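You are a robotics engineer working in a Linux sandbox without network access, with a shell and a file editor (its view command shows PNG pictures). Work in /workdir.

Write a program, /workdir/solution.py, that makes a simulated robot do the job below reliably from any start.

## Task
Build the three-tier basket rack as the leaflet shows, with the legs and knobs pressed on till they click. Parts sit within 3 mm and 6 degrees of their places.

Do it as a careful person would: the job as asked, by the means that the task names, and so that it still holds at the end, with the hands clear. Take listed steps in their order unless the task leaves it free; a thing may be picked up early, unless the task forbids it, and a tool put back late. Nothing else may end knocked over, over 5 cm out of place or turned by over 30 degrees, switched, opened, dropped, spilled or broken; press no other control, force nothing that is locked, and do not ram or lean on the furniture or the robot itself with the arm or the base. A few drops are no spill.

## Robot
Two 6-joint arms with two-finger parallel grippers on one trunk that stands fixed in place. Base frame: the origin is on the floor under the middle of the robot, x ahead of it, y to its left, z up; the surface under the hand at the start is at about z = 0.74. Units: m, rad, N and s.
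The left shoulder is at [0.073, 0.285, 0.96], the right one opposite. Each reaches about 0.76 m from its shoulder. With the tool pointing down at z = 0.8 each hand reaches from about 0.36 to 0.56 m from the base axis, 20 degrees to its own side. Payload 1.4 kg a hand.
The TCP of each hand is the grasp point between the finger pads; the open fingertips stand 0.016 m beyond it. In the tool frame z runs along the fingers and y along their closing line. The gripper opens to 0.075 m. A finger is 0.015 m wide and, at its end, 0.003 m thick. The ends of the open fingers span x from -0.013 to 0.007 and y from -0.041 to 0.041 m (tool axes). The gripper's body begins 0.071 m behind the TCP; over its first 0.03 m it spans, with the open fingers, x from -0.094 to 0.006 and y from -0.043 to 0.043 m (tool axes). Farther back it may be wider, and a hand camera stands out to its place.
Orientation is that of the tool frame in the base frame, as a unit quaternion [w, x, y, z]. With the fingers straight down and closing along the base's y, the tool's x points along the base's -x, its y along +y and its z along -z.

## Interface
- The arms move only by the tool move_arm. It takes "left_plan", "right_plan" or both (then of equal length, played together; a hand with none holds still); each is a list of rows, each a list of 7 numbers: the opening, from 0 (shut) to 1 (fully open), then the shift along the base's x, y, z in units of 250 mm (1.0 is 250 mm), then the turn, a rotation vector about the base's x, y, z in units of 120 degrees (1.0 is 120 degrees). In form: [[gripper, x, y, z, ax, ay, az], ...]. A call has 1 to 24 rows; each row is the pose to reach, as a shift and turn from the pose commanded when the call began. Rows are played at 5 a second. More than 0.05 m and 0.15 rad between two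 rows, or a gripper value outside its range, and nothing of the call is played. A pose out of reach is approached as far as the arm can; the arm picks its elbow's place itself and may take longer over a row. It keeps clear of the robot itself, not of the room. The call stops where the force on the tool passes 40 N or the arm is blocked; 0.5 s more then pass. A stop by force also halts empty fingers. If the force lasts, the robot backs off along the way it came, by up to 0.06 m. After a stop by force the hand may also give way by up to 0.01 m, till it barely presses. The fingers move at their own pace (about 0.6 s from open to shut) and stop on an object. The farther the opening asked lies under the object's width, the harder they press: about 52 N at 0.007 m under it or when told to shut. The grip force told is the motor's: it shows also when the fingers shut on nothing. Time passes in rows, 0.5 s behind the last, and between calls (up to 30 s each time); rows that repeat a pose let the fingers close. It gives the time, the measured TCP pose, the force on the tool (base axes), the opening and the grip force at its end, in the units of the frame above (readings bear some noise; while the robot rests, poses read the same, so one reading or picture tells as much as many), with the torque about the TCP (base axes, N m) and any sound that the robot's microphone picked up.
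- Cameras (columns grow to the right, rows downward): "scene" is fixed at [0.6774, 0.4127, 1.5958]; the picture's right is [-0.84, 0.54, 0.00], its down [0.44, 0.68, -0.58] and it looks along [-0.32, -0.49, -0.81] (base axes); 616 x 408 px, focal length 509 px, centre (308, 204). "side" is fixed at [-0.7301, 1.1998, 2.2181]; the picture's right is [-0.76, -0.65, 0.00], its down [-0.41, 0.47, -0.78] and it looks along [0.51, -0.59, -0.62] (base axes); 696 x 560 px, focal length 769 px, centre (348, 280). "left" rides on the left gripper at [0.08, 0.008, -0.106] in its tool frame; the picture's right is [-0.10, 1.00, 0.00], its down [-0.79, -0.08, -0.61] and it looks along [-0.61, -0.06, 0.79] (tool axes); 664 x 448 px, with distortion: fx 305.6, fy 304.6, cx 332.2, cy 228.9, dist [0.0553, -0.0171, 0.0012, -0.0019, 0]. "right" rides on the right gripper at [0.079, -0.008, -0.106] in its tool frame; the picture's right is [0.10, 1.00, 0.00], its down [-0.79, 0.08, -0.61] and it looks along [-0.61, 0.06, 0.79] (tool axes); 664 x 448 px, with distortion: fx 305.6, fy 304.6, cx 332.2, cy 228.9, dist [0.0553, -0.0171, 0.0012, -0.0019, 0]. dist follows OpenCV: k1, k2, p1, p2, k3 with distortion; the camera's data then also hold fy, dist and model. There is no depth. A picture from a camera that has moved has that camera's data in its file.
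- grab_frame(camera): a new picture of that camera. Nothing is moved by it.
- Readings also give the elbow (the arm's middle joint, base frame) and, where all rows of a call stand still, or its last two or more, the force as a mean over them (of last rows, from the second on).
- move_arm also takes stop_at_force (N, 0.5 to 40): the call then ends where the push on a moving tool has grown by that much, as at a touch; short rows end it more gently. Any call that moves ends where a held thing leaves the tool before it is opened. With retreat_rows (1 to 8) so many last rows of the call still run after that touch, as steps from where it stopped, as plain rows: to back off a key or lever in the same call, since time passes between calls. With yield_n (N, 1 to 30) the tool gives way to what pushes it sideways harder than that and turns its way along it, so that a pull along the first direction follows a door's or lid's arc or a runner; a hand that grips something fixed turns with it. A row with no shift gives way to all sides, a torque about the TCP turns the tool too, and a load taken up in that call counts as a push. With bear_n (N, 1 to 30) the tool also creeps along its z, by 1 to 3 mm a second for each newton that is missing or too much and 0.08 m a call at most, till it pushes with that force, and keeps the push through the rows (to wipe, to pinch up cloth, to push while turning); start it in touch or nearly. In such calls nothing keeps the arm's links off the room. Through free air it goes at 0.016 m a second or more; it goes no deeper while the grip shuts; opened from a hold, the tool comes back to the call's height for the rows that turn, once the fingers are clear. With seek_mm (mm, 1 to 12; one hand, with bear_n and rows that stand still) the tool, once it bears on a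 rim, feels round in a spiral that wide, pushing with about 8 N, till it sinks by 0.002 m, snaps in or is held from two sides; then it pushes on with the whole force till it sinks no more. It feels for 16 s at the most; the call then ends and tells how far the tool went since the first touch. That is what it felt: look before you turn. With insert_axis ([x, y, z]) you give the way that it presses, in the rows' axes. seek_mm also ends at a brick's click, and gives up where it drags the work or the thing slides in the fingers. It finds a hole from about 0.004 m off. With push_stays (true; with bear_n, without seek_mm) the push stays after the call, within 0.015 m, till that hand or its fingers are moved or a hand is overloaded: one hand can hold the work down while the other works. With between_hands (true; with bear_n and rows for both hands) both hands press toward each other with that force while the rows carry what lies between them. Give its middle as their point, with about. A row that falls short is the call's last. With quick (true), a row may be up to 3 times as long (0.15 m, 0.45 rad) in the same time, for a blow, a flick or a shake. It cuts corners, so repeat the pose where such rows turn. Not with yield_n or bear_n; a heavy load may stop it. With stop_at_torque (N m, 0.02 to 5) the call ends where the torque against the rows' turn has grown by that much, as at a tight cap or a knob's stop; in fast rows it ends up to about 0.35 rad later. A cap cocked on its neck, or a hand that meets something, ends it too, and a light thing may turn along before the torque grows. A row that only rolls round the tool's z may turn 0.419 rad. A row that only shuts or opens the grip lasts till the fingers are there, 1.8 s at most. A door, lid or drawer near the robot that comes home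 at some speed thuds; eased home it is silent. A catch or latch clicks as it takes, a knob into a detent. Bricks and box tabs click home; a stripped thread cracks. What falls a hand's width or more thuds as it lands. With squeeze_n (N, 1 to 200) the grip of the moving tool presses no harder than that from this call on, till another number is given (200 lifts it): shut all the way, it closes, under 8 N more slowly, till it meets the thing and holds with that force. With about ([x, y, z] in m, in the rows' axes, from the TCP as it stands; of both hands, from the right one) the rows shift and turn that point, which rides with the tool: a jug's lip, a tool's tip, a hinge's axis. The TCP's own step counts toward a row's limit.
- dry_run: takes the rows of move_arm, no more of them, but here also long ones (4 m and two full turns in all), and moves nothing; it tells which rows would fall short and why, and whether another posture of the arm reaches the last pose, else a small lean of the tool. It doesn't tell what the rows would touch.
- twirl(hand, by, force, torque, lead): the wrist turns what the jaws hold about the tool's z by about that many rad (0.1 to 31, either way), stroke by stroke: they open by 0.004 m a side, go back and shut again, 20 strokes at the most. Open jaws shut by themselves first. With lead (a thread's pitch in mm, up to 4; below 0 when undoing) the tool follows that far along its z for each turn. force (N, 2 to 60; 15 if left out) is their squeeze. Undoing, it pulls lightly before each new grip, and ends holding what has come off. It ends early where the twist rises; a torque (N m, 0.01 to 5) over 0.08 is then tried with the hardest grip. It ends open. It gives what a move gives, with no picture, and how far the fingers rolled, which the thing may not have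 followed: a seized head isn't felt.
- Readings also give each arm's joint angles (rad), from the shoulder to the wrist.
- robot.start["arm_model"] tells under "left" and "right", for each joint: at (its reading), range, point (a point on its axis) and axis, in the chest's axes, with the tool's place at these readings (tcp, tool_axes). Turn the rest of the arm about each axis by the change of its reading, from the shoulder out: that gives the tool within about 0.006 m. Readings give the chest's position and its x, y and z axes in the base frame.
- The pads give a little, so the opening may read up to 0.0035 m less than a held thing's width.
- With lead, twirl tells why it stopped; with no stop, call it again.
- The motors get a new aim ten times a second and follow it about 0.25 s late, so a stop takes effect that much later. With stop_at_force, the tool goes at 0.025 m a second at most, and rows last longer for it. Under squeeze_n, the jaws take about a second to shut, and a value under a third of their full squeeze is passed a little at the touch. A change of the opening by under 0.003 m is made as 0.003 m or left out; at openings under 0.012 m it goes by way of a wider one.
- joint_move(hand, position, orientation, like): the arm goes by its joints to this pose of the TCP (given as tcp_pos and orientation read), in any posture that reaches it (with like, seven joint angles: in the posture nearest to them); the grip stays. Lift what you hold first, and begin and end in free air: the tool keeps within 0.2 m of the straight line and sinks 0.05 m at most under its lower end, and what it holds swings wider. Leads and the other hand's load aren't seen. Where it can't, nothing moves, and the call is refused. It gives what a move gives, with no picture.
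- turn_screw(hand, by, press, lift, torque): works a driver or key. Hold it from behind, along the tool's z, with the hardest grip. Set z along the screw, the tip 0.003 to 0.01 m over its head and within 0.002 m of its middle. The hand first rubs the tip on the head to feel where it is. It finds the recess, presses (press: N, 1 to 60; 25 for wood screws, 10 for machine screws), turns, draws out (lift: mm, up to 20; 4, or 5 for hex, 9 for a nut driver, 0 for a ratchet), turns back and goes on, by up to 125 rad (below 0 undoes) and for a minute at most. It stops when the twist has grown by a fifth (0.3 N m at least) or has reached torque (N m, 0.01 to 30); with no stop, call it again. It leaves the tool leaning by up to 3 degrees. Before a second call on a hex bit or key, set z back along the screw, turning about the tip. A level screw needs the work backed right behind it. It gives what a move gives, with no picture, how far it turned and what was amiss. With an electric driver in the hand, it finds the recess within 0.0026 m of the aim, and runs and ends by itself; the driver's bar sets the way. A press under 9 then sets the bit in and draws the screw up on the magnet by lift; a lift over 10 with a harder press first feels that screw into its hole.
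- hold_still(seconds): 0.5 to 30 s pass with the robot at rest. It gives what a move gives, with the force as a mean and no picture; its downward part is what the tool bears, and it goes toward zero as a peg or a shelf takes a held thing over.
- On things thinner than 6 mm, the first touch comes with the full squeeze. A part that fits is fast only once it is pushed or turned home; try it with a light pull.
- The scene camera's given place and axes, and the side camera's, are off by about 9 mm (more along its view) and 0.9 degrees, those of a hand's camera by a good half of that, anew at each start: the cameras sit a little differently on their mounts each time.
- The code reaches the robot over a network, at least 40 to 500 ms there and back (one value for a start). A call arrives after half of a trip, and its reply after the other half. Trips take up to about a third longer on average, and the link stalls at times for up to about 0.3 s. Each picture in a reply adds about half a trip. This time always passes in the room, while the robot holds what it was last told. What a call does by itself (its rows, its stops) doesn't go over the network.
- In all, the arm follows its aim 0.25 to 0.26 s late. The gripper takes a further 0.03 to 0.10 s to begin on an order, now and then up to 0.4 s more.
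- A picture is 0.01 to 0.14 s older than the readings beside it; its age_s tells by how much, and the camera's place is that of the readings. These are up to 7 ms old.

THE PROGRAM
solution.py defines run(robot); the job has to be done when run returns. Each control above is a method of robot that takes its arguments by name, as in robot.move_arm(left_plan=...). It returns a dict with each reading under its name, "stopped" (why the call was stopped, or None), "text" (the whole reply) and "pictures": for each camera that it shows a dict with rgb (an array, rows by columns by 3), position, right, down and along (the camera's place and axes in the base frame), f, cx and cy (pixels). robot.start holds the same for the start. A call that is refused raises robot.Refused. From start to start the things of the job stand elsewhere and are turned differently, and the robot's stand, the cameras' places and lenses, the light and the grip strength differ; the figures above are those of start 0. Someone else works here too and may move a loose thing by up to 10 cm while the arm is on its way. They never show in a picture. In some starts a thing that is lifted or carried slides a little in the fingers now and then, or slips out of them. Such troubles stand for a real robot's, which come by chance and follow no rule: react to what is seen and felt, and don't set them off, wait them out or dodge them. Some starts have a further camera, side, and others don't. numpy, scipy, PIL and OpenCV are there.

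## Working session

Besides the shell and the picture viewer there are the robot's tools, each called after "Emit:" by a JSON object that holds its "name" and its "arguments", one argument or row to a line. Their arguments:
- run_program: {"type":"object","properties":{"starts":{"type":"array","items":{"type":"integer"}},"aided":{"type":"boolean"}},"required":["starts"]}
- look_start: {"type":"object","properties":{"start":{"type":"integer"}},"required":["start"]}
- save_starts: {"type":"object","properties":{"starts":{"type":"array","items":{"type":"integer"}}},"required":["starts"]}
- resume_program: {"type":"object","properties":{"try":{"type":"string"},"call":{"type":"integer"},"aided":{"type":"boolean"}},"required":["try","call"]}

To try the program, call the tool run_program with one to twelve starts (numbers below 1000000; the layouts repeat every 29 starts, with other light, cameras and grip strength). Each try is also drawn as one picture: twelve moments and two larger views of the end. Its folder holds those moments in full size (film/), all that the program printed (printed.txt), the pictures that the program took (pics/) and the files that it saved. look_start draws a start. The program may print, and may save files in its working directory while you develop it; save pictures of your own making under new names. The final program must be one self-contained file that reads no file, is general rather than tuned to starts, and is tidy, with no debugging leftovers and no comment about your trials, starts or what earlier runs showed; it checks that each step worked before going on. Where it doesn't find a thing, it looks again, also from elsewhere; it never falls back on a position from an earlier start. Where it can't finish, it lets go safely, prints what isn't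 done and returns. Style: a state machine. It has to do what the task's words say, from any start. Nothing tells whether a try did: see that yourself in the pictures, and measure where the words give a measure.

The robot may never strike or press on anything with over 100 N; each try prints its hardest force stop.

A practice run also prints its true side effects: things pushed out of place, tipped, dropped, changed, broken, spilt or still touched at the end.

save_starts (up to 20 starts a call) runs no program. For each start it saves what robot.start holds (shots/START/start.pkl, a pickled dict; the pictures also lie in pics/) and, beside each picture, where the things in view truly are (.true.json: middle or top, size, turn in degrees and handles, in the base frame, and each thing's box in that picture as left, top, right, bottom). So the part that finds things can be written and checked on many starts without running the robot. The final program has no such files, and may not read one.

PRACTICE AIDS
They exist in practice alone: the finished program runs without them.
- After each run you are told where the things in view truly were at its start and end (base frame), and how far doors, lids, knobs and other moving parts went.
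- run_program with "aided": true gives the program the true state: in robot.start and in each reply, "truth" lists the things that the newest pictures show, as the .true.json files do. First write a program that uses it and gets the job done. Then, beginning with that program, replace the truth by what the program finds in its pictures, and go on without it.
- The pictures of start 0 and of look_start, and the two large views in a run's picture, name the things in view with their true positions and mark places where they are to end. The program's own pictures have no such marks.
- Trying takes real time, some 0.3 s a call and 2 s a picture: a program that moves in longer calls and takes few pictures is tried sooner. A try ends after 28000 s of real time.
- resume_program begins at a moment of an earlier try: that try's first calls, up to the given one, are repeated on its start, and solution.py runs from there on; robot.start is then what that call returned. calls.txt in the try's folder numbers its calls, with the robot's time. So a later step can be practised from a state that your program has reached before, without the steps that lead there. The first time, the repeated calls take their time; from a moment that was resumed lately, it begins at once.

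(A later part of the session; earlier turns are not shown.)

```bash
cd /workdir && cat src/l_hands.py src/j_rig.py
```

```text
# ---------------------------------------------------------------- the rack

PITCH = 101.2 * MM
STUD = 12 * MM
HOVER = 20 * MM
PRESSES = (19, 23, 27, 31)


class Seat(Node):
    """Where a part is to go. Over the last `depth` of its way down it slides on to what is there. A cup is brought
    in sideways, along its seat's y, till it leans on the wall."""

    def __init__(self, kind, colour, place, parent=None, depth=0.0):
        super().__init__(place, parent)
        self.kind, self.colour, self.depth = kind, colour, depth
        self.ghost = Part(kind, colour, np.eye(4), self)
        self.part = None
        self.rise = depth + HOVER * (1.5 if kind is BASKET and parent else 1)
        self.clicks = parent is not None and kind in (LEG, KNOB)
        self.sideways = EY * (parent is not None and kind is CUP)

    def over(self, height, short=0.0):
        return raised(self.world() @ pose(-short * self.sideways), height)


def leaflet():
    """The leaflet's steps, each a list of seats. The first seat is the rack's site on the bench."""
    steps, basket = [], None
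    for colour, post in (("green", (LEG, "white")), ("yellow", (LEG, "white")), ("red", (KNOB, "black"))):
        basket = Seat(BASKET, colour, pose(PITCH * EZ), basket, STUD if basket else 0.0)
        steps += [[basket], [Seat(DIVIDER, "white", flat_pose(0, 0, FLOOR, 90 * DEG), basket, 36 * MM)],
                  [Seat(*post, pose(point), basket, STUD) for point in POSTS]]
    return steps + [[Seat(CUP, "blue", flat_pose(end * 113 * MM, 0, 0, end * 90 * DEG), basket, 16 * MM) for end in (-1, 1)]]


# ---------------------------------------------------------------- what the hands do

ARM_PLAY = np.array([1.5 * MM] * 3 + [0.3 * DEG] * 3)
PINCH_PLAY = np.array([3 * MM, 0.4 * MM, 3 * MM, 0.7 * DEG, 4 * DEG, 0.7 * DEG])


SLIDES = lattice((9, 0.75), 0, (9, 1.5), 0, (15, 1.875), 0)
WIDE_SLIDES = lattice((24, 1.5), 0, (24, 3), 0, (60, 3.75), 0)
SHIFTS = lattice((9, 1), (9, 1), (9, 1.5), 0, 0, 0)
SKIDS = lattice((24, 1.5), (24, 1.5), 0, 0, 0, (6, 1.5))


def lift_of(part):
    return 0.03 if part.world()[2, 3] > TABLE + 4 * MM and part.kind in (DIVIDER, BASKET, CUP) else 0.02


def size_of(way):
    """The length of a nudge, a degree counting about as much as a millimetre."""
    return np.linalg.norm(way * [1, 1, 1, 0.05, 0.05, 0.05])


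class Hands:
    def __init__(self, rig, world, planner, mover, scout):
        self.rig, self.world, self.planner, self.mover, self.scout = rig, world, planner, mover, scout

    def take(self, stance):
        """Look at a part from close by, grip it and lift it."""
        arm, grasp, part = stance.arm, stance.grasp, stance.at
        arm.trim = np.eye(4)
        for _ in range(3):
            before = stance.tool
            self.mover.travel(arm, arm.angles(backed(before, STANDOFF)), grasp.opening, shake=0.75)
            self.scout.focus(arm, part)
            place = part.kind.nearest_spin(part.world(), stance.place)
            stances = self.planner.stances(arm, [grasp], place[None], lift_of(part), [part])
            if not stances:
                raise Trouble(f"there is no room to grip the {part.kind.name} that way")
            stance = stances[0]
            log("restance", gap(stance.tool, before) * S6)
            if size_of(gap(stance.tool, before)) < 8 * MM:
                break
        lift = lift_of(part)
        self.close(arm, part, grasp, stance.place)
        self.mover.glide(arm, raised(arm.node.place, lift))
        arm.trim = np.eye(4)
        arm.update()
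        if part.kind is BASKET:
            self.find_held(self.rig.look(arm), arm)

    def rake(self, stroke):
        """Look at a part from close by, rake it nearer and look for it again."""
        arm, part = stroke.arm, stroke.at
        arm.trim = np.eye(4)
        self.rig.grip(arm, 0.0)
        self.mover.travel(arm, stroke.sweep[1], shake=0.75)
        self.scout.focus(arm, part)
        strokes = self.planner.strokes(arm, part, [part])
        if not strokes:
            raise Trouble(f"there is no room to rake the {part.kind.name} nearer")
        stroke = min(strokes, key=lambda new: new.cost + 30 * size_of(gap(new.tool, stroke.tool)))
        self.mover.travel(arm, stroke.sweep[1], shake=0.75)
        self.scout.forget(part)
        self.mover.glide(arm, *stroke.tools[1:3], step=4 * MM)
        log("raked", gap(arm.node.place, stroke.tools[2]) * S6, arm.force)
        self.mover.glide(arm, stroke.tools[3], shake=0.75)
        self.scout.observe(self.rig.look(arm))

    def close(self, arm, part, grasp, place):
        """Move in and shut the fingers on a part that is at this pose."""
        self.mover.glide(arm, backed(place @ grasp.tool, 0.025), place @ grasp.tool, shake=0.625)
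        log("at grasp", gap(arm.node.place, place @ grasp.tool) * S6)
        self.rig.grip(arm, 0.0)
        log("closed", arm.width * 1e3, grasp.width * 1e3)
        if not max(grasp.width - 4.5 * MM, MM) < arm.width < grasp.width + 2 * MM:
            self.rig.grip(arm, grasp.opening)
            self.mover.glide(arm, backed(arm.node.place, STANDOFF))
            raise Trouble(f"the fingers didn't get the {part.kind.name}")
        self.world.remove(part)
        self.world.parts.append(part)
        part.credit(1.0)
        off = gap(inv(arm.node.place) @ place @ grasp.tool, np.eye(4))
        arm.pinch.place = nudge(np.eye(4), off * [1, 0, 1, 0, 1, 0])
        part.place, part.parent = inv(grasp.tool), arm.pinch
        arm.held, arm.grasp = part, grasp

    def hand_over(self, give, receive):
        """One hand holds the part out, and the other takes it."""
        giver, taker, part = give.arm, receive.arm, give.arm.held
        self.mover.travel(giver, give.q, shake=0.75)
        self.sight(giver)
        taker.trim = np.eye(4)
        place = part.kind.nearest_spin(part.world(), receive.place)
        self.mover.travel(taker, taker.angles(backed(place @ receive.grasp.tool, STANDOFF)), receive.grasp.opening, shake=0.75)
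        view = self.rig.look(taker)
        before = giver.node.place  # DEV
        seen = locate(view, [part], {giver.node: 1.5 * ARM_PLAY}, self.world.bodies(), (SHIFTS, 3))
        log("  pass fit", gap(giver.node.place, before) * S6, f"shown {seen.shown:.2f} score {seen.score:.2f} edges {seen.edges:.2f}")
        show(view, [part])
        if seen.edges < MADE_OUT:
            raise Trouble(f"the {taker.side} hand can't make out the {part.kind.name}")
        giver.trim = giver.node.place @ inv(giver.tool(giver.q))
        self.close(taker, part, receive.grasp, part.kind.nearest_spin(part.world(), receive.place))
        self.let_go(giver)
        self.mover.park(giver)

    def let_go(self, arm):
        """Open the fingers and draw them back."""
        arm.held, arm.sag = None, SAG
        self.rig.grip(arm, arm.grasp.opening)
        self.mover.glide(arm, backed(arm.node.place, STANDOFF))

    def holding(self, arm):
        """The stance of an arm with the grasp that it turns out to have."""
        part = arm.held
        arm.grasp = Grasp(inv(arm.pinch.place @ part.place), arm.grasp.width, 0)
        arm.pinch.place, part.place = np.eye(4), inv(arm.grasp.tool)
        stance = Stance(arm, arm.grasp, part.world(), arm.q, 0)
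        stance.at = part
        return stance

    def find_held(self, view, arm):
        """Find how the part lies in the fingers, and say whether it could be made out."""
        part, before = arm.held, arm.pinch.place
        searches = (3, 30, SLIDES, WIDE_SLIDES) if part.kind is BASKET else (SLIDES, WIDE_SLIDES)
        seen = locate(view, [part], {arm.pinch: PINCH_PLAY}, self.world.bodies(), searches)
        log("  held", part.kind.name, f"shown {seen.shown:.2f} score {seen.score:.2f} edges {seen.edges:.2f}", gap(arm.pinch.place, before) * S6)
        if size_of(gap(arm.pinch.place, np.eye(4))) > 9 * MM:
            show(view, [part], self.world.bodies())
            raise Trouble(f"the {part.kind.name} has slid in the fingers")
        return seen.edges > MADE_OUT

    def find_rack(self, view, arm, basket):
        """Find where the hand is by a basket of the rack. Returns the play of what was moved, and the parts to see."""
        free = {basket.chain()[-1]: loose(3 * MM, 2 * DEG, 0.01 * MM, 0.01 * DEG), arm.node: ARM_PLAY}
        free.setdefault(basket, loose(0.5 * MM, 0.3 * DEG, 0.5 * MM, 0.3 * DEG))
        parts = sorted((part for part in self.world.parts if part.built and basket in part.chain()),
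                       key=lambda part: part is not basket.part)
        priors = [node.place for node in free]  # DEV
        seen = locate(view, parts[:1], free, self.world.bodies(), (12, 3, 30, SKIDS))
        log("  rack", f"shown {seen.shown:.2f} score {seen.score:.2f} edges {seen.edges:.2f}", [gap(n.place, p) * S6 for n, p in zip(free, priors)])
        if seen.edges < MADE_OUT:
            show(view, parts, self.world.bodies())
            raise Lost(f"the {basket.colour} basket isn't where it was")
        return free, parts

    def sight(self, arm, seat=None, held=True):
        """Find in a picture how the part lies in the fingers, and where the hand is by the basket that has the seat."""
        view = self.rig.look(arm)
        if held and not self.find_held(view, arm):
            show(view, [arm.held], self.world.bodies())
            raise Trouble(f"the {arm.held.kind.name} in the fingers can't be made out")
        free, bodies = self.find_rack(view, arm, seat.parent) if seat else ({}, [])
        if held:
            free[arm.pinch], bodies = PINCH_PLAY, [arm.held] + bodies
        Fit([view], free, bodies, self.world.bodies(), reach=3)
        arm.trim = arm.node.place @ inv(arm.tool(arm.q))
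        show(view, bodies, self.world.bodies())

    def tool_for(self, arm, place):
        """The tool's pose that has the held part at a pose that looks like this one."""
        return arm.held.kind.nearest_spin(place, arm.held.world()) @ inv(arm.pinch.place @ arm.held.place)

    def miss(self, arm, place):
        return gap(arm.held.world(), arm.held.kind.nearest_spin(place, arm.held.world()))

    def hover(self, stance):
        """Carry the part to just over its seat."""
        arm, seat = stance.arm, stance.at
        place = seat.kind.nearest_spin(seat.over(seat.rise, 12 * MM), stance.place)
        self.mover.travel(arm, arm.angles(place @ inv(arm.pinch.place @ arm.held.place)), shake=1.0)
        if seat.kind is BASKET and not arm.adrift:
            arm.sag = arm.q - arm.aim

    def lay(self, stance):
        """Set the held part down on the bench."""
        arm, part, seat = stance.arm, stance.arm.held, stance.at
        self.hover(stance)
        self.find_held(self.rig.look(arm), arm)
        self.mover.glide(arm, self.tool_for(arm, seat.over(4 * MM)))
        self.mover.glide(arm, self.tool_for(arm, seat.over(-1.5 * MM)), shake=0.5, step=3 * MM)
        log("laid", self.miss(arm, seat.world()) * S6)
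        if self.miss(arm, seat.world())[2] > 7 * MM:
            self.withdraw(arm, seat)
            raise Trouble(f"something lies under the {part.kind.name}")
        part.place, part.parent = part.kind.level(part.world(), part.kind.nearest_spin(seat.world(), part.world())), None
        self.let_go(arm)
        self.scout.focus(arm, part)

    def peek(self, arm, seat):
        """Look past a held basket, from wherever nearby most of the rack's top shows."""
        view, centre = self.rig.look(arm), self.tool_for(arm, seat.over(seat.rise))
        others, here, options = self.world.bodies(), arm.node.place, []
        below = [part for part in self.world.parts if part.built and seat.parent in part.chain()]
        for shift in ring(0, 0, 0, 0.04, 8):
            tool = pose(shift) @ centre
            q, slack = arm.solve(inv(arm.trim) @ tool)
            if slack > 0.05 and self.world.room(*arm.balls(q, arm.width, arm.load())) > 6 * MM:
                arm.node.place = tool
                options.append((sum(len(view.outline(part, others)[0]) for part in below), tool))
        arm.node.place = here
        log("peek", [count for count, _ in options])
        self.mover.glide(arm, max(options, key=lambda option: option[0], default=(0, centre))[1], shake=1.0)
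        self.sight(arm, seat)
        self.mover.glide(arm, self.tool_for(arm, seat.over(seat.rise - 5 * MM)))

    def align(self, arm, seat, dither):
        """Bring the part to just over where it starts to slide on."""
        for _ in range(3):
            self.mover.glide(arm, self.tool_for(arm, dither @ seat.over(seat.depth + 4 * MM, 5 * MM)), shake=1.0)
            sag = arm.q - arm.aim
            self.sight(arm, None if seat.kind is BASKET else seat)
            miss = self.miss(arm, dither @ seat.over(seat.depth + 4 * MM, 5 * MM))
            log("aligned", miss * S6)
            if size_of(miss * [1, 1, 0.3, 0.5, 0.5, 1]) < 1.1 * MM:
                break
            arm.sag = (arm.sag + sag) / 2

    def enter(self, arm, seat, dither):
        """Lower the part gently and say whether it went on."""
        tools = [self.tool_for(arm, dither @ seat.over(height, -2 * MM)) for height in (seat.depth + 3 * MM, seat.depth - 6 * MM, 0)]
        self.mover.glide(arm, *tools, step=2.5 * MM if seat.depth < 0.02 else 4 * MM)
        log("down", self.miss(arm, seat.world()) * S6, arm.force)
        point = (arm.node.place[:3, 3] + seat.world()[:3, 3]) / 2 if seat.kind is BASKET else seat.world()[:3, 3]
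        self.rig.push(arm, arm.angles(tools[-1]), point, -3.5 * EZ, shake=0.7)
        log("nudged", self.miss(arm, seat.world()) * S6, arm.force)
        self.sight(arm, None if seat.kind is BASKET else seat, held=not seat.clicks)
        miss = self.miss(arm, seat.world())
        log("seen", miss * S6)
        return np.linalg.norm(miss[:3]) < 6 * MM and np.linalg.norm(miss[3:]) < (2.5 if seat.kind is BASKET else 7) * DEG

    def slide_on(self, arm, seat):
        """Try till the part goes on, each time a little aside of the last."""
        clicks = self.rig.clicks
        for attempt in range(5):
            dither = pose(min(attempt, 1) * 1.2 * MM * ring(0, 0, 0, 1, 4)[attempt % 4])
            self.sight(arm, None if seat.kind is BASKET else seat)
            if seat.kind is BASKET:
                self.peek(arm, seat)
            self.align(arm, seat, dither)
            if self.enter(arm, seat, dither) or seat.clicks and self.rig.clicks > clicks:
                return
            self.withdraw(arm, seat)
        raise Trouble(f"the {seat.kind.name} won't go on")

    def withdraw(self, arm, seat):
        height = seat.rise - max(self.miss(arm, seat.world())[2], 0)
        if height > 3 * MM:
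            self.mover.glide(arm, raised(arm.node.place, height), shake=0.75)

    def press(self, arm, seat, clicks):
        """Press harder and harder till the part clicks. The push leans toward the rack's middle, lest the rack tip."""
        point, site = seat.world()[:3, 3], seat.chain()[-1].world()[:3, 3]
        way = unit(unit((site - point) * [1, 1, 0]) * 0.1 - EZ)
        q = arm.angles(raised(arm.node.place, -self.miss(arm, seat.world())[2]))
        for force in PRESSES:
            self.rig.push(arm, q, point, force * way)
            log("pressed", force, self.rig.clicks - clicks, self.miss(arm, seat.world()) * S6)
            if self.rig.clicks > clicks:
                return
        raise Trouble(f"the {seat.kind.name} doesn't click")

    def mate(self, stance):
        """Slide the held part on to its seat, press it home if it is to click, and let go."""
        arm, part, seat = stance.arm, stance.arm.held, stance.at
        self.hover(stance)
        clicks = self.rig.clicks
        try:
            self.slide_on(arm, seat)
            if seat.clicks:
                self.press(arm, seat, clicks)
        except Trouble:
            if not (seat.clicks and self.rig.clicks > clicks):
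                if arm.held:
                    self.withdraw(arm, seat)
                raise
        part.place, part.parent = seat.kind.nearest_spin(seat.world(), part.world()), None
        arm.held = None

    def check(self, arm, part, seat):
        """Whether a picture shows the part on its seat; None if it doesn't show the part."""
        view, others = self.rig.look(arm), self.world.bodies()
        free, bodies = ({}, []) if seat.kind is BASKET else self.find_rack(view, arm, seat.parent)
        part.place = seat.kind.nearest_spin(seat.world(), part.place)
        play = loose(2 * MM, 2 * DEG, 2 * MM, 2 * DEG)
        seen = locate(view, [part], {part: play}, others, (3, SHIFTS) + (30,) * (part.colour != "white"))
        Fit([view], {part: play, **free}, [part] + bodies, others, reach=3)
        miss = gap(part.place, seat.kind.nearest_spin(seat.world(), part.place))
        log("CHECK", part.kind.name, f"shown {seen.shown:.2f} score {seen.score:.2f} edges {seen.edges:.2f}", miss * S6)
        show(view, [part] + bodies, others)
        if seen.edges > MADE_OUT:
            return bool(np.abs(miss[:3]).max() < 4 * MM and np.abs(miss[3:]).max() < (2 if seat.kind is BASKET else 5) * DEG)
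        return None


# ---------------------------------------------------------------- talking to the robot

SHAKE = np.array([9, 25, -22, 24, 16, 14]) * 1e-3


class Trouble(Exception):
    """A step didn't go as planned."""


class Lost(Trouble):
    """The rack isn't where it was."""


class Stopped(Trouble):
    """A move ended early."""


class Slipped(Trouble):
    """A part has left the fingers."""

    def __init__(self, arm):
        super().__init__(f"the {arm.held.kind.name} has slipped out of the {arm.side} hand")
        self.arm, self.part = arm, arm.held


class Rig:
    """The two arms and the cameras. The joints are springs with friction, so the motors are told to aim beyond where
    a joint should go, and are shaken to rest where it must be exact."""

    def __init__(self, robot):
        self.robot = robot
        self.arms = [Arm(side, robot.start) for side in ("left", "right")]
        self.cameras = {}
        self.tables = {}
        self.clicks = 0
        for arm, other in zip(self.arms, self.arms[::-1]):
            arm.other = other
            picture = robot.start["pictures"][arm.side]
            view = View(picture, inv(arm.reading) @ camera_pose(picture), arm.node)
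            Fit([view], {view: [4.5 * MM] * 3 + [0.006] * 3}, arm.fingers(), reach=30)
            arm.mount = view.place

    def play(self, arm, aims, opening=None):
        """Have the motors aim at these angles, one after the other."""
        arm.opening = min(arm.opening if opening is None else opening, OPEN)
        rows = [arm.aim]
        for aim in aims:
            step = gap(arm.commanded(aim), arm.commanded(rows[-1]))
            n = int(max(np.linalg.norm(step[:3]) / 0.048, np.linalg.norm(step[3:]) / 0.145)) + 1
            rows += list(np.linspace(rows[-1], aim, n + 1)[1:])
        rows = rows[1:]
        while rows:
            start = arm.commanded(arm.aim)
            steps = [gap(tool, start) for tool in arm.commanded(np.array(rows[:24]))]
            count = next((k for k, step in enumerate(steps) if np.linalg.norm(step[3:]) > 2.0), len(steps))
            plan = [[arm.opening / OPEN] + list(step[:3] / 0.25) + list(step[3:] / (120 * DEG)) for step in steps[:count]]
            try:
                reply = self.robot.move_arm(**{arm.side + "_plan": [[float(x) for x in row] for row in plan]})
            except self.robot.Refused as refusal:
                raise Trouble(f"a move was refused: {refusal}")
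            arm.aim, rows = rows[count - 1], rows[count:]
            self.hear(reply)
            if reply["stopped"]:
                arm.aim, arm.adrift = arm.q, True
            for each in self.arms:
                if each.held and each.width < 0.4 * each.grasp.width:
                    slip, each.held, each.sag = Slipped(each), None, SAG
                    raise slip
            if reply["stopped"]:
                raise Stopped(f"the {arm.side} arm was stopped: {reply['stopped']}")

    def hear(self, reply):
        for arm in self.arms:
            arm.read(reply)
            arm.update()
        self.clicks += sum(str(reply.get("heard")).count(sound) for sound in ("click", "snap"))

    @staticmethod
    def paced(arm, corners):
        """Angles along a path of corners, as far apart as the rows may be, with a soft start and end."""
        path = [corners[0]]
        for a, b in zip(corners, corners[1:]):
            tools = arm.commanded(np.linspace(a, b, 7))
            steps = np.array([gap(*pair) for pair in zip(tools, tools[1:])])
            rows = 6 * max(np.linalg.norm(steps[:, :3], axis=1).max() / 0.04, np.linalg.norm(steps[:, 3:], axis=1).max() / 0.13)
            path += list(np.linspace(a, b, int(rows) + 2)[1:])
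        if length_of(path[-2:]) > 0.035:
            path.insert(-1, 0.3 * path[-2] + 0.7 * path[-1])
        if length_of(path[:2]) > 0.035 and arm.held:
            path.insert(1, 0.7 * path[0] + 0.3 * path[1])

    def draw(self, arm, path, opening, shake):
        """Draw the joints along a path against their friction; with shake, end by shaking them to rest."""
        aims, lead = [], np.zeros(6)
        for q, step in zip(path[1:], np.diff(path, axis=0)):
            way = np.clip(step / 0.003, -1, 1)
            lead = way + (1 - np.abs(way)) * lead
            aims.append(q + lead * arm.friction(q))
        swing = SHAKE + arm.friction(path[-1]) - FRICTION
        aims += [path[-1] + swing * size * (-1) ** k for k, size in enumerate(np.arange(shake, 0.01, -0.125))]
        self.play(arm, np.array(aims + [path[-1]] * (shake > 0)) - arm.sag, opening)

    def move(self, arm, corners, opening=None, shake=0.0):
        """Go along a path of corners. If the arm is stopped, it goes back a little along the way it came."""
        path = self.paced(arm, [arm.q] + list(corners))
        try:
            self.draw(arm, path, opening, shake)
        except Stopped:
            reached = np.linalg.norm((path - arm.q) * LEVERS, axis=1).argmin()
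            way = [q for q in path[:reached + 1][::-1] if length_of([q, arm.q]) < 0.15]
            self.draw(arm, self.paced(arm, [arm.q] + way + [arm.q] * (not way)), None, 0.5)
            raise
        if arm.adrift and shake > 0.7 and not (arm.held and arm.held.kind is BASKET):
            arm.aim, arm.adrift = arm.q - arm.sag, False
        if shake >= 1:  # DEV
            log("  sag", (arm.q - arm.aim) * 1e3, "miss", arm.jacobian(arm.q)[:3] @ (arm.q - path[-1]) * 1e3)

    def push(self, arm, q, point, force, shake=0.0):
        """From these angles, push with a force at a point of the held part and ease off."""
        lean = arm.pushing(q, point, force)
        shares = [(0.3, 0), (0.65, 0), (1, 1), (1, -1), (1, 0.7), (1, -0.4), (0.5, 0), (0.2, 0), (0.04, 0), (0.04, 0)]
        self.play(arm, [q - arm.sag + lean * share + SHAKE * shake * size for share, size in shares])

    def grip(self, arm, opening):
        self.play(arm, [arm.aim] * 2, opening)

    def picture(self, camera):
        return self.robot.grab_frame(camera=camera)["pictures"][camera]

    def toned(self, view, camera):
        colour = view.table_colour()
        if colour is not None:
            self.tables[camera] = colour.astype(np.float32)
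        view.table = self.tables.get(camera, view.table)
        return view

    def look(self, arm):
        """A picture from a hand's camera, with the robot left out."""
        view = View(self.picture(arm.side), arm.mount, arm.node)
        view.cover(arm.gripper() + arm.other.gripper(), 2)
        centres, radii = arm.other.balls(arm.other.q, arm.other.width)
        view.cover_balls(centres[radii > 0.014], radii[radii > 0.014])
        return self.toned(view, arm.side)

    def overlook(self, camera):
        """A picture from a fixed camera, with the arms left out."""
        picture = self.picture(camera)
        view = View(picture, self.cameras.setdefault(camera, camera_pose(picture)))
        for arm in self.arms:
            centres, radii = arm.balls(arm.q, arm.width)
            view.cover_balls(centres, radii + 0.015)
        return self.toned(view, camera)


class Mover:
    """Moves an arm through free air, with the other one out of its way."""

    def __init__(self, rig, planner):
        self.rig, self.planner = rig, planner

    def reach(self, arm, q, opening=None, skip=(), shake=0.0):
        """Go to these angles by any free way, and say whether there was one."""
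        if not arm.other.held and q is not arm.parking:
            self.park(arm.other)
        corners = self.planner.route(arm, q, arm.width if opening is None else max(opening, arm.width), skip)
        if corners:
            self.rig.move(arm, corners[1:], opening, shake)
        return bool(corners)

    def travel(self, arm, q, opening=None, skip=(), shake=0.0):
        if not self.reach(arm, q, opening, skip, shake):
            raise Trouble(f"the {arm.side} arm finds no free way")

    def park(self, arm):
        if length_of([arm.q, arm.parking]) > 0.08:
            self.travel(arm, arm.parking)

    def glide(self, arm, *tools, shake=0.0, step=10 * MM):
        """Take the tool in straight lines through poses nearby."""
        path = []
        for start, end in zip((arm.node.place,) + tools, tools):
            way = gap(end, start)
            count = int(np.linalg.norm(way * [1, 1, 1, 0.1, 0.1, 0.1]) / step) + 1
            path += [arm.angles(nudge(start, way * (k + 1) / count)) for k in range(count)]
        self.rig.move(arm, path, shake=shake)
```

```bash
cd /workdir && cat src/f_kinds.py src/h_world.py src/k_scout.py
```

```text
# ---------------------------------------------------------------- what can be done with each kind of part

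class Grasp:
    """A pinch: the tool's pose in the part's axes, the width between the pads, and how much it is disliked."""

    def __init__(self, tool, width, cost):
        self.tool, self.width, self.cost = tool, width, cost
        self.opening = min(width + 16 * MM, OPEN) * (width > 0)


class Kind:
    """A kind of part. It looks the same after `fold` turns about its z; `downs` are the sides that it can rest on;
    `pinches` are (point, closing direction, width, cost) in mm, the point being where the pads' middles go."""

    def __init__(self, name, shape, fold, downs, pinches=(), depths=(3,)):
        self.name, self.shape, self.fold = name, shape, fold
        self.spins = poses(np.zeros(3), turns(np.arange(fold) * 2 * math.pi / fold, 2))
        self.rests = [self.resting(turn_onto(unit(np.array(down, float) + [1e-9, 0, 0]), -EZ)) for down in downs]
        self.skin = self.thinned(shape.edges(np.array([1.0, 0.5, 0.2]))[0], shape.radius / 9)
        self.grasps = [grasp for pinch in pinches for grasp in self.around(*pinch, depths)]
        self.tools = np.array([grasp.tool for grasp in self.grasps]).reshape(-1, 4, 4)
        self.costs = np.array([grasp.cost for grasp in self.grasps])

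    def resting(self, axes):
        """The pose with these axes that touches the floor z = 0, its middle over the origin."""
        return pose(-(axes @ self.shape.middle) * [1, 1, 0] - (self.shape.corners @ axes[2]).min() * EZ, axes)

    @staticmethod
    def thinned(points, spacing):
        return points[np.unique((points / spacing).round(), axis=0, return_index=True)[1]]

    def around(self, point, closing, width, cost, depths):
        """The grasps of one pinch from all the directions in which the open hand is clear of the part."""
        grasps = []
        for flip in (1,) if self.fold > 2 else (1, -1):
            y = flip * np.array(closing, float)
            for angle in np.arange(0, 360, 9) * DEG:
                z = rot(y * angle) @ -EZ if abs(y[2]) < 0.5 else rot(y * angle) @ EX
                axes = np.stack([cross(y, z), y, z], 1)
                for depth in depths:
                    tool = pose((point - axes @ [-2.0, 0, depth]) * MM, axes)
                    grasp = Grasp(tool, width * MM, cost + 0.03 * max(depth, 0))
                    tools = np.array([tool, tool @ pose(-0.012 * EZ), tool, tool])
                    openings = [grasp.opening, grasp.opening, grasp.width + 8 * MM, grasp.width + 3 * MM]
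                    balls = gripper_balls(tools, np.array(openings))
                    room = self.shape.distance(balls.reshape(-1, 3)).reshape(4, -1) - HAND[:, 3]
                    if room[:3].min() > 2.5 * MM and room[3].min() > 0.5 * MM and room[0, HAND[:, 2] < -0.025].min() > 6 * MM:
                        grasps.append(grasp)
        return grasps

    def firm(self, grasp):
        """Whether enough of both pads bears on the part."""
        pad = np.array([(x, 0, z) for x in range(-14, 6, 2) for z in range(-12, 12, 2) if x > z - 17]) * MM
        inside = [self.shape.distance(apply(grasp.tool, pad + side * (grasp.width / 2 - MM) * EY)) < 0 for side in (-1, 1)]
        return min(np.sum(inside, 1)) >= 12

    def level(self, place, like):
        """The pose, shifted and turned in the plane from like, that is nearest to place."""
        turn = rot(EZ * yaw_of(place @ inv(like)))
        shift = (apply(place, self.shape.middle) - apply(like, self.shape.middle)) * [1, 1, 0]
        middle = apply(like, self.shape.middle)
        return pose(middle + shift - turn @ middle, turn) @ like

    def alike(self, place, like):
        """Whether a fit that starts from either of two resting poses would end the same."""
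        if self is LEG:
            return abs(place[:3, 2] @ like[:3, 2]) > 0.9
        return abs(place[2, 3] - like[2, 3]) < MM and np.linalg.norm(gap(self.nearest_spin(place, like), like)[3:]) < 0.45

    def nearest_spin(self, place, like):
        """The pose that looks the same as place and is turned least from like."""
        if self.fold > 2:
            return pose(place[:3, 3], turn_onto(like[:3, 2], place[:3, 2]) @ like[:3, :3])
        options = place @ self.spins
        return options[(options[:, :3, :3] * like[:3, :3]).sum((1, 2)).argmax()]


BASKET = Kind("basket", basket_shape(), 2, [-EZ, EZ],
              [((93, y, 30), EX, 3, 0.2 + abs(y) / 60) for y in (-30, 0, 30)]
              + [((x, 63, 30), EY, 3, abs(x) / 100) for x in (-58, -32, 32, 58)])
DIVIDER = Kind("divider", divider_shape(), 2, [EY],
               [((0, 0, 34), EY, 3, 0), ((0, 0, 12), EY, 3, 0.5), ((0, 0, 23), EZ, 46, 1)]
               + [((42, 0, 17), EZ, 34, 1), ((42, 0, 20), EY, 3, 1)], (3, 10.5))
LEG = Kind("leg", leg_shape(), 36, [EX, -EZ],
           [((0, 0, z), EY, 20, cost) for z, cost in ((6, 0.8), (11, 0.1), (19, 0), (30, 0), (41, 0), (50, 0), (55, 0.8))], (2, 7, 10.5))
KNOB = Kind("knob", knob_shape(), 36, [-EZ, EX, EZ], [((0, 0, z), EY, 21.6, 0) for z in (6, 10, 13)], (2, 6.5))
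CUP = Kind("cup", cup_shape(), 1, [-EZ, EX, -EX, -EY, (0, 26, -7), (0, -8, 33)],
           [((0, -2, 25), EX, 58, 0), ((0, -16.5, 26), EY, 3, 0.1), ((0, -2, 11), EX, 58, 0.3), ((0, 0, 12), EY, 36, 0.3)])
HOLDER = Kind("holder", holder_shape(), 2, [-EZ])
POSTS = np.array([(x, y, 41.5) for x in (-90, 90) for y in (-60, 60)]) * MM
FLOOR = 5.9 * MM
KIT = [(BASKET, "green", 1), (BASKET, "yellow", 1), (BASKET, "red", 1), (HOLDER, "wood", 1), (CUP, "blue", 2),
       (DIVIDER, "white", 3), (LEG, "white", 8), (KNOB, "black", 4)]


class Part(Body):
    """A thing of the kit that has been found."""

    def __init__(self, kind, colour, place, parent=None):
        super().__init__(kind.shape, colour, place, parent)
        self.kind = kind
        self.built = False
        self.score = self.credits = 0.0
        self.distance = 1.0
        self.contents = [Part(DIVIDER, "white", pose((0, y * MM, 8 * MM)), self) for y in (-36, 0, 36) if kind is HOLDER]

    def credit(self, score):
        self.credits += max(score - 0.7, 0)

    def trust(self):
        """How sure it is that the part is there, from all the pictures that bore it out."""
        return 9.0 if self.built else self.parent.trust() if isinstance(self.parent, Part) else self.credits

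    def middle(self):
        return apply(self.world(), self.shape.middle)


# ---------------------------------------------------------------- what is known of the bench

CELL = 0.01
CELLS = np.stack(np.meshgrid(*(np.arange(low, high + CELL / 2, CELL) for low, high in zip(BENCH_LOW, BENCH_HIGH)),
                             TABLE + CELL * np.arange(19), indexing="ij"), -1)
FAR = 0.04
WALL = 0.015


class World:
    """The parts found so far, the bench's near and right edges (a wall stands just beyond the right one), and the space
    over the bench that no camera has yet seen to be empty."""

    def __init__(self, arms):
        self.arms = arms
        self.parts, self.ghosts = [], []
        self.unknown = np.ones(CELLS.shape[:3], bool)
        self.cleanness = np.zeros(CELLS.shape[:2])
        self.near, self.right = 0.385, -0.48
        self.field = None

    def bodies(self):
        return [body for part in self.parts for body in [part] + part.contents]

    def standing(self):
        """The bodies that no hand holds."""
        return [body for body in self.bodies() if all(body is not arm.held for arm in self.arms)]

    def remove(self, part):
        for group in [self.parts] + [other.contents for other in self.parts]:
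            if part in group:
                group.remove(part)

    def carve(self, view):
        """Whatever lies between the camera and the bench or a known part is empty."""
        bench, known = (view.likeness("bench") > 0).astype(np.uint8), np.zeros(view.open.shape, np.uint8)
        for body in self.standing():
            if body.middle()[2] < TABLE + 0.06:
                known |= cv2.dilate(view.silhouette(body.shape, body.world()), disc(3))
        plain = cv2.morphologyEx(bench | (view.likeness("yellow") > 0), cv2.MORPH_OPEN, disc(2))
        plain = cv2.morphologyEx(plain | known, cv2.MORPH_CLOSE, disc(4))
        ok, at, _ = self.steeply_seen(view, CELLS[self.unknown])
        ok[ok] = plain[at] > 0
        self.unknown[self.unknown] = ~ok
        self.field = None
        ok, at, ranges = self.steeply_seen(view, CELLS[:, :, 0])
        to_dirt = cv2.distanceTransform(bench | known | (view.open == 0), cv2.DIST_L2, 3)[at] * ranges / view.focus[0]
        votes = np.where(to_dirt < 0.7 * CELL, -1.5, np.where(known[at], 0.2, 1)) * np.minimum(0.35 / ranges, 1) ** 2
        self.cleanness[ok] = np.clip(self.cleanness[ok] + votes, -1, 1.4)
        top = ndimage.binary_opening(~self.unknown[:, :, 0] & (self.cleanness > 0), np.ones((3, 3)))
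        self.near = min([0.385] + list(CELLS[top.sum(1) > 14, 0, 0, 0] - CELL))
        self.right = min([-0.48] + list(CELLS[0, top.sum(0) > 6, 0, 1] - CELL))

    @staticmethod
    def steeply_seen(view, points):
        """Which points a picture shows from above, and their pixels and ranges."""
        eye = view.world()[:3, 3]
        pixels, ok = view.shown(apply(inv(view.world()), points))
        ranges = np.linalg.norm(points - eye, axis=-1)
        ok &= eye[2] - points[..., 2] > 0.35 * ranges
        return ok, tuple(pixels[ok].round().astype(int).T[::-1]), ranges[ok]

    def foreign(self, points):
        """How far points lie from anything unknown that stands on the bench."""
        if self.field is None:
            solid = np.logical_and.accumulate(self.unknown, 2)
            solid[..., :2] &= solid[..., 2:3]
            solid = ndimage.binary_opening(solid, np.ones((2, 2, 1)))
            solid[(CELLS[..., 0] < self.near + 0.025) | (CELLS[..., 1] < self.right + 0.025)] = False
            padded = np.pad(solid, ((10, 10), (10, 10), (0, 10)))
            self.field = (ndimage.distance_transform_edt(~padded) - ndimage.distance_transform_edt(padded)) * CELL
        index = (points - CELLS[0, 0, 0]) / CELL + [10, 10, 0]
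        return ndimage.map_coordinates(self.field, index.T, order=1, mode="nearest") - 0.4 * CELL

    @staticmethod
    def under(points):
        """The index of the bench's cell under each point."""
        index = np.clip(((points[..., :2] - BENCH_LOW) / CELL).round().astype(int), 0, np.array(CELLS.shape[:2]) - 1)
        return index[..., 0], index[..., 1]

    def bare(self, points):
        """Whether the bench has been seen under each point."""
        return ~self.unknown[:, :, 0][self.under(points)]

    def clean(self, points):
        """Whether not even a thin thing, such as a cable, lies under each point."""
        return self.cleanness[self.under(points)] > 0

    def room(self, centres, radii, skip=(), other=None):
        """For each set of balls, how far it is from touching anything or the other set, up to FAR."""
        points, sizes = centres.reshape(-1, 3), np.broadcast_to(radii, centres.shape[:-1]).ravel()
        room = np.minimum.reduce([self.foreign(points), points[:, 2] - TABLE, points[:, 1] - self.right + WALL])
        room = np.minimum(room - sizes, FAR)
        near = (points[:, 0] - sizes < TRUNK.high[0] + FAR) & (sizes < 0.053)
        room[near] = np.minimum(room[near], TRUNK.distance(points[near]) - sizes[near] - 5 * MM)
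        low, high = points.min(0) - sizes.max() - FAR, points.max(0) + sizes.max() + FAR
        for body in self.standing() + self.ghosts:
            middle = body.middle()
            if body in skip or (middle + body.shape.radius < low).any() or (middle - body.shape.radius > high).any():
                continue
            local = apply(inv(body.world()), points)
            near = np.maximum(body.shape.low - local, local - body.shape.high).max(1) - sizes < room
            room[near] = np.minimum(room[near], body.shape.distance(local[near]) - sizes[near])
        if other:
            room = np.minimum(room, ball_room(points, *other) - sizes)
        return room.reshape(centres.shape[:-1]).min(-1)


def ball_room(points, centres, radii):
    """How far each point lies outside all of these balls."""
    room = np.full(len(points), 1.0)
    near = np.flatnonzero(((points > centres.min(0) - 0.15) & (points < centres.max(0) + 0.15)).all(1))
    for chunk in np.array_split(near, len(near) // 4000 + 1):
        room[chunk] = (cdist(points[chunk], centres) - radii).min(1)
    return room


# ---------------------------------------------------------------- looking for the parts

SURE = 0.2


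def overlap(first, second):
    """Whether two parts can't both be where they seem to be."""
    depth = -first.shape.distance(apply(inv(first.world()) @ second.world(), second.kind.skin)).min()
    return depth > 2.5 * MM or first.kind is second.kind and np.linalg.norm(first.middle() - second.middle()) < 0.4 * first.shape.radius


class Scout:
    """Keeps the world's list of parts true to the pictures."""

    def __init__(self, rig, world, mover):
        self.rig, self.world, self.mover = rig, world, mover
        self.spots = CELLS[3:-6:2, 4:-4:2, 0].reshape(-1, 3)
        self.unseen = np.where(self.spots[:, 1] < 0.42, 1.0, 0.2)

    def of(self, kind, colour):
        """The parts of a kind, the surest first."""
        return sorted((part for part in self.world.bodies() if part.kind is kind and part.colour == colour),
                      key=lambda part: -part.trust())

    def missing(self):
        return [(kind, colour) for kind, colour, count in KIT
                if sum(part.trust() >= SURE for part in self.of(kind, colour)) < count]

    def observe(self, view, known_only=False):
        """Follow, drop and add loose parts by what a picture shows."""
        doubts = []
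        for part in [part for part in self.world.parts if part.parent is None and not part.built]:
            seen = self.follow(view, part)
            if seen.shown > 0.5 and seen.score < 0.8:
                doubts.append((part, seen))
        lacking = [] if known_only else self.missing()
        for kind, colour, count in KIT:
            doubted = [(part, seen) for part, seen in doubts if part.kind is kind and part.colour == colour]
            if not doubted and ((kind, colour) not in lacking or kind is DIVIDER and (HOLDER, "wood") in lacking):
                continue
            known = [body for part in self.world.parts if all(part is not d for d, _ in doubted)
                     for body in [part] + part.contents]
            for new in find(view, kind, colour, known):
                old = next((d for d in doubted if overlap(d[0], new)), None)
                if old:
                    doubted.remove(old)
                    if new.score > old[1].score + 0.03:
                        old[0].place = new.place
                    old[0].credit(new.score)
                elif self.plausible(new):
                    new.credit(new.score)
                    self.world.parts.append(new)
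            for part, seen in doubted:
                if seen.score < 0.45:
                    self.world.remove(part)
            for extra in self.of(kind, colour)[count + (count > 1):]:
                self.world.remove(extra)
        self.world.carve(view)

    def follow(self, view, part):
        """Fit a known part to a picture, and keep the fit if it is good and from about as near as the last."""
        others, before = self.world.bodies(), part.place
        seen = Evidence(view, part, others)
        if seen.shown < 0.12:
            return seen
        seen = settle(view, part, others, loose(0.004, 0.08), (7, 3))
        distance = np.linalg.norm(part.middle() - view.world()[:3, 3]) / max(seen.shown, 0.1) ** 0.5
        moved = np.linalg.norm(part.place[:3, 3] - before[:3, 3]) > 0.01 * (1 + distance)
        if (seen.score > 0.6 or seen.edges > 0.75) and (distance < 1.3 * part.distance or moved and seen.score > 0.8):
            part.place, part.distance = part.kind.level(part.place, before), distance
        else:
            part.place = before
        if seen.shown > 0.5 and seen.score >= 0.8:
            part.credit(seen.score)
        return seen

    def plausible(self, part):
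        """Whether a new part lies on the bench, about within reach and clear of the others."""
        return (apply(part.place, part.kind.skin)[:, 0].min() > BENCH_LOW[0] - 0.01
                and min(np.linalg.norm((part.middle() - arm.foot)[:2]) for arm in self.rig.arms) < 0.68 + part.shape.radius
                and not any(overlap(body, part) for body in self.world.standing()))

    def viewpoint(self, arm, points, weights, count=300, heights=(0.88, 1.02)):
        """Angles from which a hand's camera sees much of these points, nearby and from above."""
        centre = points[RANDOM.choice(len(points), count, p=weights / weights.sum())]
        azimuth = np.arctan2(centre[:, 1] - arm.foot[1], centre[:, 0] - arm.foot[0])
        tilt, swing, roll = RANDOM.uniform([-15, -35, -90], [45, 35, 90], (count, 3)).T * DEG
        axes = turns(azimuth, 2) @ turns(math.pi - tilt, 1) @ turns(swing, 0) @ turns(roll, 2)
        sight = axes @ unit(np.array([-0.3, 0, 1]))
        drop = RANDOM.uniform(*heights, count) + 0.1 - centre[:, 2]
        eyes = centre + sight * (drop / np.minimum(sight[:, 2], -0.3))[:, None] + RANDOM.normal(0, 0.02, (count, 3))
        tools = poses(eyes - axes @ CAMERA, axes)
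        q, slack = arm.solve(tools)
        ok = (slack > 0.1) & (sight[:, 2] < -0.6)
        if ok.any():
            ok[ok] = self.world.room(*arm.balls(q[ok], OPEN), other=arm.other.balls(arm.other.parking, OPEN)) > 0.03
        gains = []
        for camera in tools[ok] @ arm.mount:
            seen = apply(inv(camera), points)
            x, y = (seen[:, :2] / np.maximum(seen[:, 2:], 1e-3)).T
            shown = (np.abs(x) < 0.95) & (y > -0.66) & (y < 0.12)
            gains.append((weights * shown / np.maximum(np.linalg.norm(seen, axis=1), 0.3) ** 2).sum())
        return [q[ok][k] for k in np.argsort(gains)[::-1][:4]]

    def visit(self, arm, viewpoints):
        """A picture from the first of these viewpoints that the arm can get to, fixed in the base frame."""
        for q in viewpoints:
            if self.mover.reach(arm, q, OPEN, shake=0.75):
                view = self.rig.look(arm)
                view.attach(None)
                return view
        return None

    def note(self, view):
        """Mark the spots of the bench that a picture showed well."""
        pixels, ok = view.shown(apply(inv(view.world()), self.spots))
        eye = view.world()[:3, 3]
        ok &= np.linalg.norm(self.spots - eye, axis=1) < 0.5
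        for body in self.world.standing():
            into = inv(body.world())
            ok[ok] = np.isinf(body.shape.hit(apply(into, eye), (self.spots[ok] - eye) @ into[:3, :3].T))
        self.unseen[ok] *= 0.1

    def survey(self):
        """Look at the baskets from both hands to learn the arms' faults, and find the parts in these pictures."""
        self.world.carve(self.rig.overlook("scene"))
        for arm in self.rig.arms[::-1]:
            self.mover.park(arm)
        fixed = [self.rig.overlook(camera) for camera in ("scene", "side") if camera in self.rig.robot.start["pictures"]]
        wide = loose(0.02, 0.2, 0.012, 0.05)
        for view in fixed:
            self.world.carve(view)
        rough = [part for kind, colour, _ in KIT[:3] for part in find(fixed[0], kind, colour, [], rests=kind.rests[:1], free=wide)[:1]]
        corners = np.array([apply(part.place, corner) for part in rough for corner in POSTS]).reshape(-1, 3)
        shots, sightings, unknown = [], [], np.where(self.world.clean(self.spots), 0.4, 1.5)
        for arm in self.rig.arms:
            count, weights = 0, np.where(np.linalg.norm(corners - arm.foot, axis=1) < 0.78, 25.0, 0.1)
            for _ in range(8):
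                near = np.linalg.norm(self.spots - arm.foot, axis=1) < 0.7
                view = self.visit(arm, self.viewpoint(arm, np.vstack([self.spots, corners]),
                                                      np.append(self.unseen * near * unknown + 1e-3, weights), 120))
                if view:
                    shots.append((arm, arm.q, view))
                    self.note(view)
                    weights[view.shown(apply(inv(view.place), corners))[1]] *= 0.7
                    found = self.sightings(arm, view, wide)
                    sightings += found
                    count += bool(found)
                if count == 4:
                    break
        if not sightings:
            raise Trouble("no basket can be seen")
        for colour, place in calibrate(self.rig.arms, sightings).items():
            self.world.parts.append(Part(BASKET, colour, place))
            self.world.parts[-1].credit(1.0)
        self.world.unknown[:], self.world.cleanness[:] = True, 0
        for camera, view in zip(list(self.rig.cameras), fixed):
            Fit([view], {view: [0.012] * 3 + [0.02] * 3}, self.world.parts, reach=20)
            self.rig.cameras[camera] = view.place
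        for arm, q, view in shots:
            view.place = arm.tool(q) @ arm.mount
            self.observe(view)
        for view in fixed:
            self.world.carve(view)
        for arm in self.rig.arms:
            arm.update()

    @staticmethod
    def sightings(arm, view, free):
        found = []
        for kind, colour, _ in KIT[:3]:
            for part in find(view, kind, colour, [], rests=kind.rests[:1], free=free, least=0.76)[:1]:
                fit = Fit([view], {part: 2 * free}, [part], reach=3)
                turn = np.kron(np.eye(2), arm.node.place[:3, :3].T)
                found.append((arm, arm.q, colour, inv(arm.node.place) @ part.place, turn @ fit.spread(part) @ turn.T))
        return found

    def focus(self, arm, part):
        """Find a part anew from close by."""
        whole = part.parent if isinstance(part.parent, Part) else part
        whole.distance = 1.0
        view = self.rig.look(arm)
        if whole.kind in (BASKET, HOLDER):
            free = {whole: loose(4 * MM, 4 * DEG, 0.01 * MM, 0.01 * DEG), arm.node: loose(0.01 * MM, 0.01 * DEG, 3 * MM, 0.5 * DEG)}
            locate(view, [whole] + whole.contents, free, self.world.bodies(), (7, 3, 20))
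            arm.trim = arm.node.place @ inv(arm.tool(arm.q))
        self.observe(view)
        if whole not in self.world.parts:
            self.doubt(whole)
            raise Trouble(f"the {whole.kind.name} isn't where it was")
        seen = Evidence(view, part, self.world.bodies())
        log("focus", part.kind.name, f"shown {seen.shown:.2f} score {seen.score:.2f}")
        if seen.score < 0.6 and seen.edges < 0.8:
            self.doubt(whole)
            raise Trouble(f"the {part.kind.name} can't be made out")

    def doubt(self, part):
        """Have the next search look for a part again, first where it was."""
        part.credits = 0.0
        self.unseen += 30 * np.exp(-(np.linalg.norm((self.spots - part.middle())[:, :2], axis=1) / 0.1) ** 2)

    def forget(self, part):
        self.doubt(part)
        self.world.remove(part)

    def face(self, arm, body):
        """A picture of a body from some place over it."""
        points = apply(body.world(), body.kind.skin)
        return self.visit(arm, self.viewpoint(arm, points, np.ones(len(points)), heights=points[:, 2].max() + np.array([0.03, 0.17])))

    def refind(self, seat):
        """Find the rack anew by the basket on this seat, its top one."""
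        site, free = seat.chain()[-1], [arm for arm in self.rig.arms if not arm.held]
        for attempt in range(5):
            view = self.face(free[attempt % len(free)], seat.part) if attempt else self.rig.overlook("scene")
            found = view and find(view, BASKET, seat.colour, [], BASKET.rests[:1], least=0.62, level=seat.world()[2, 3])
            if found:
                shift = BASKET.nearest_spin(found[0].place, seat.world()) @ inv(seat.world())
                log("refound", attempt, found[0].score, gap(shift @ site.place, site.place) * S6)
                site.place = BASKET.level(shift @ site.place, site.place)
                return
        raise Trouble("the rack can't be found")

    def search(self):
        """Take one more picture of where the bench has been seen least."""
        unknown = np.where(self.world.clean(self.spots), 0.2, 1)
        wants = [self.unseen * unknown * (np.linalg.norm(self.spots - arm.foot, axis=1) < 0.76) for arm in self.rig.arms]
        arm, weights = max(zip(self.rig.arms, wants), key=lambda pair: pair[1].sum() * RANDOM.uniform(0.5, 1))
        view = self.visit(arm, self.viewpoint(arm, self.spots, weights + 1e-9))
        if view:
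            self.observe(view)
            self.note(view)
        self.unseen *= 0.9
        self.unseen += 0.002
```

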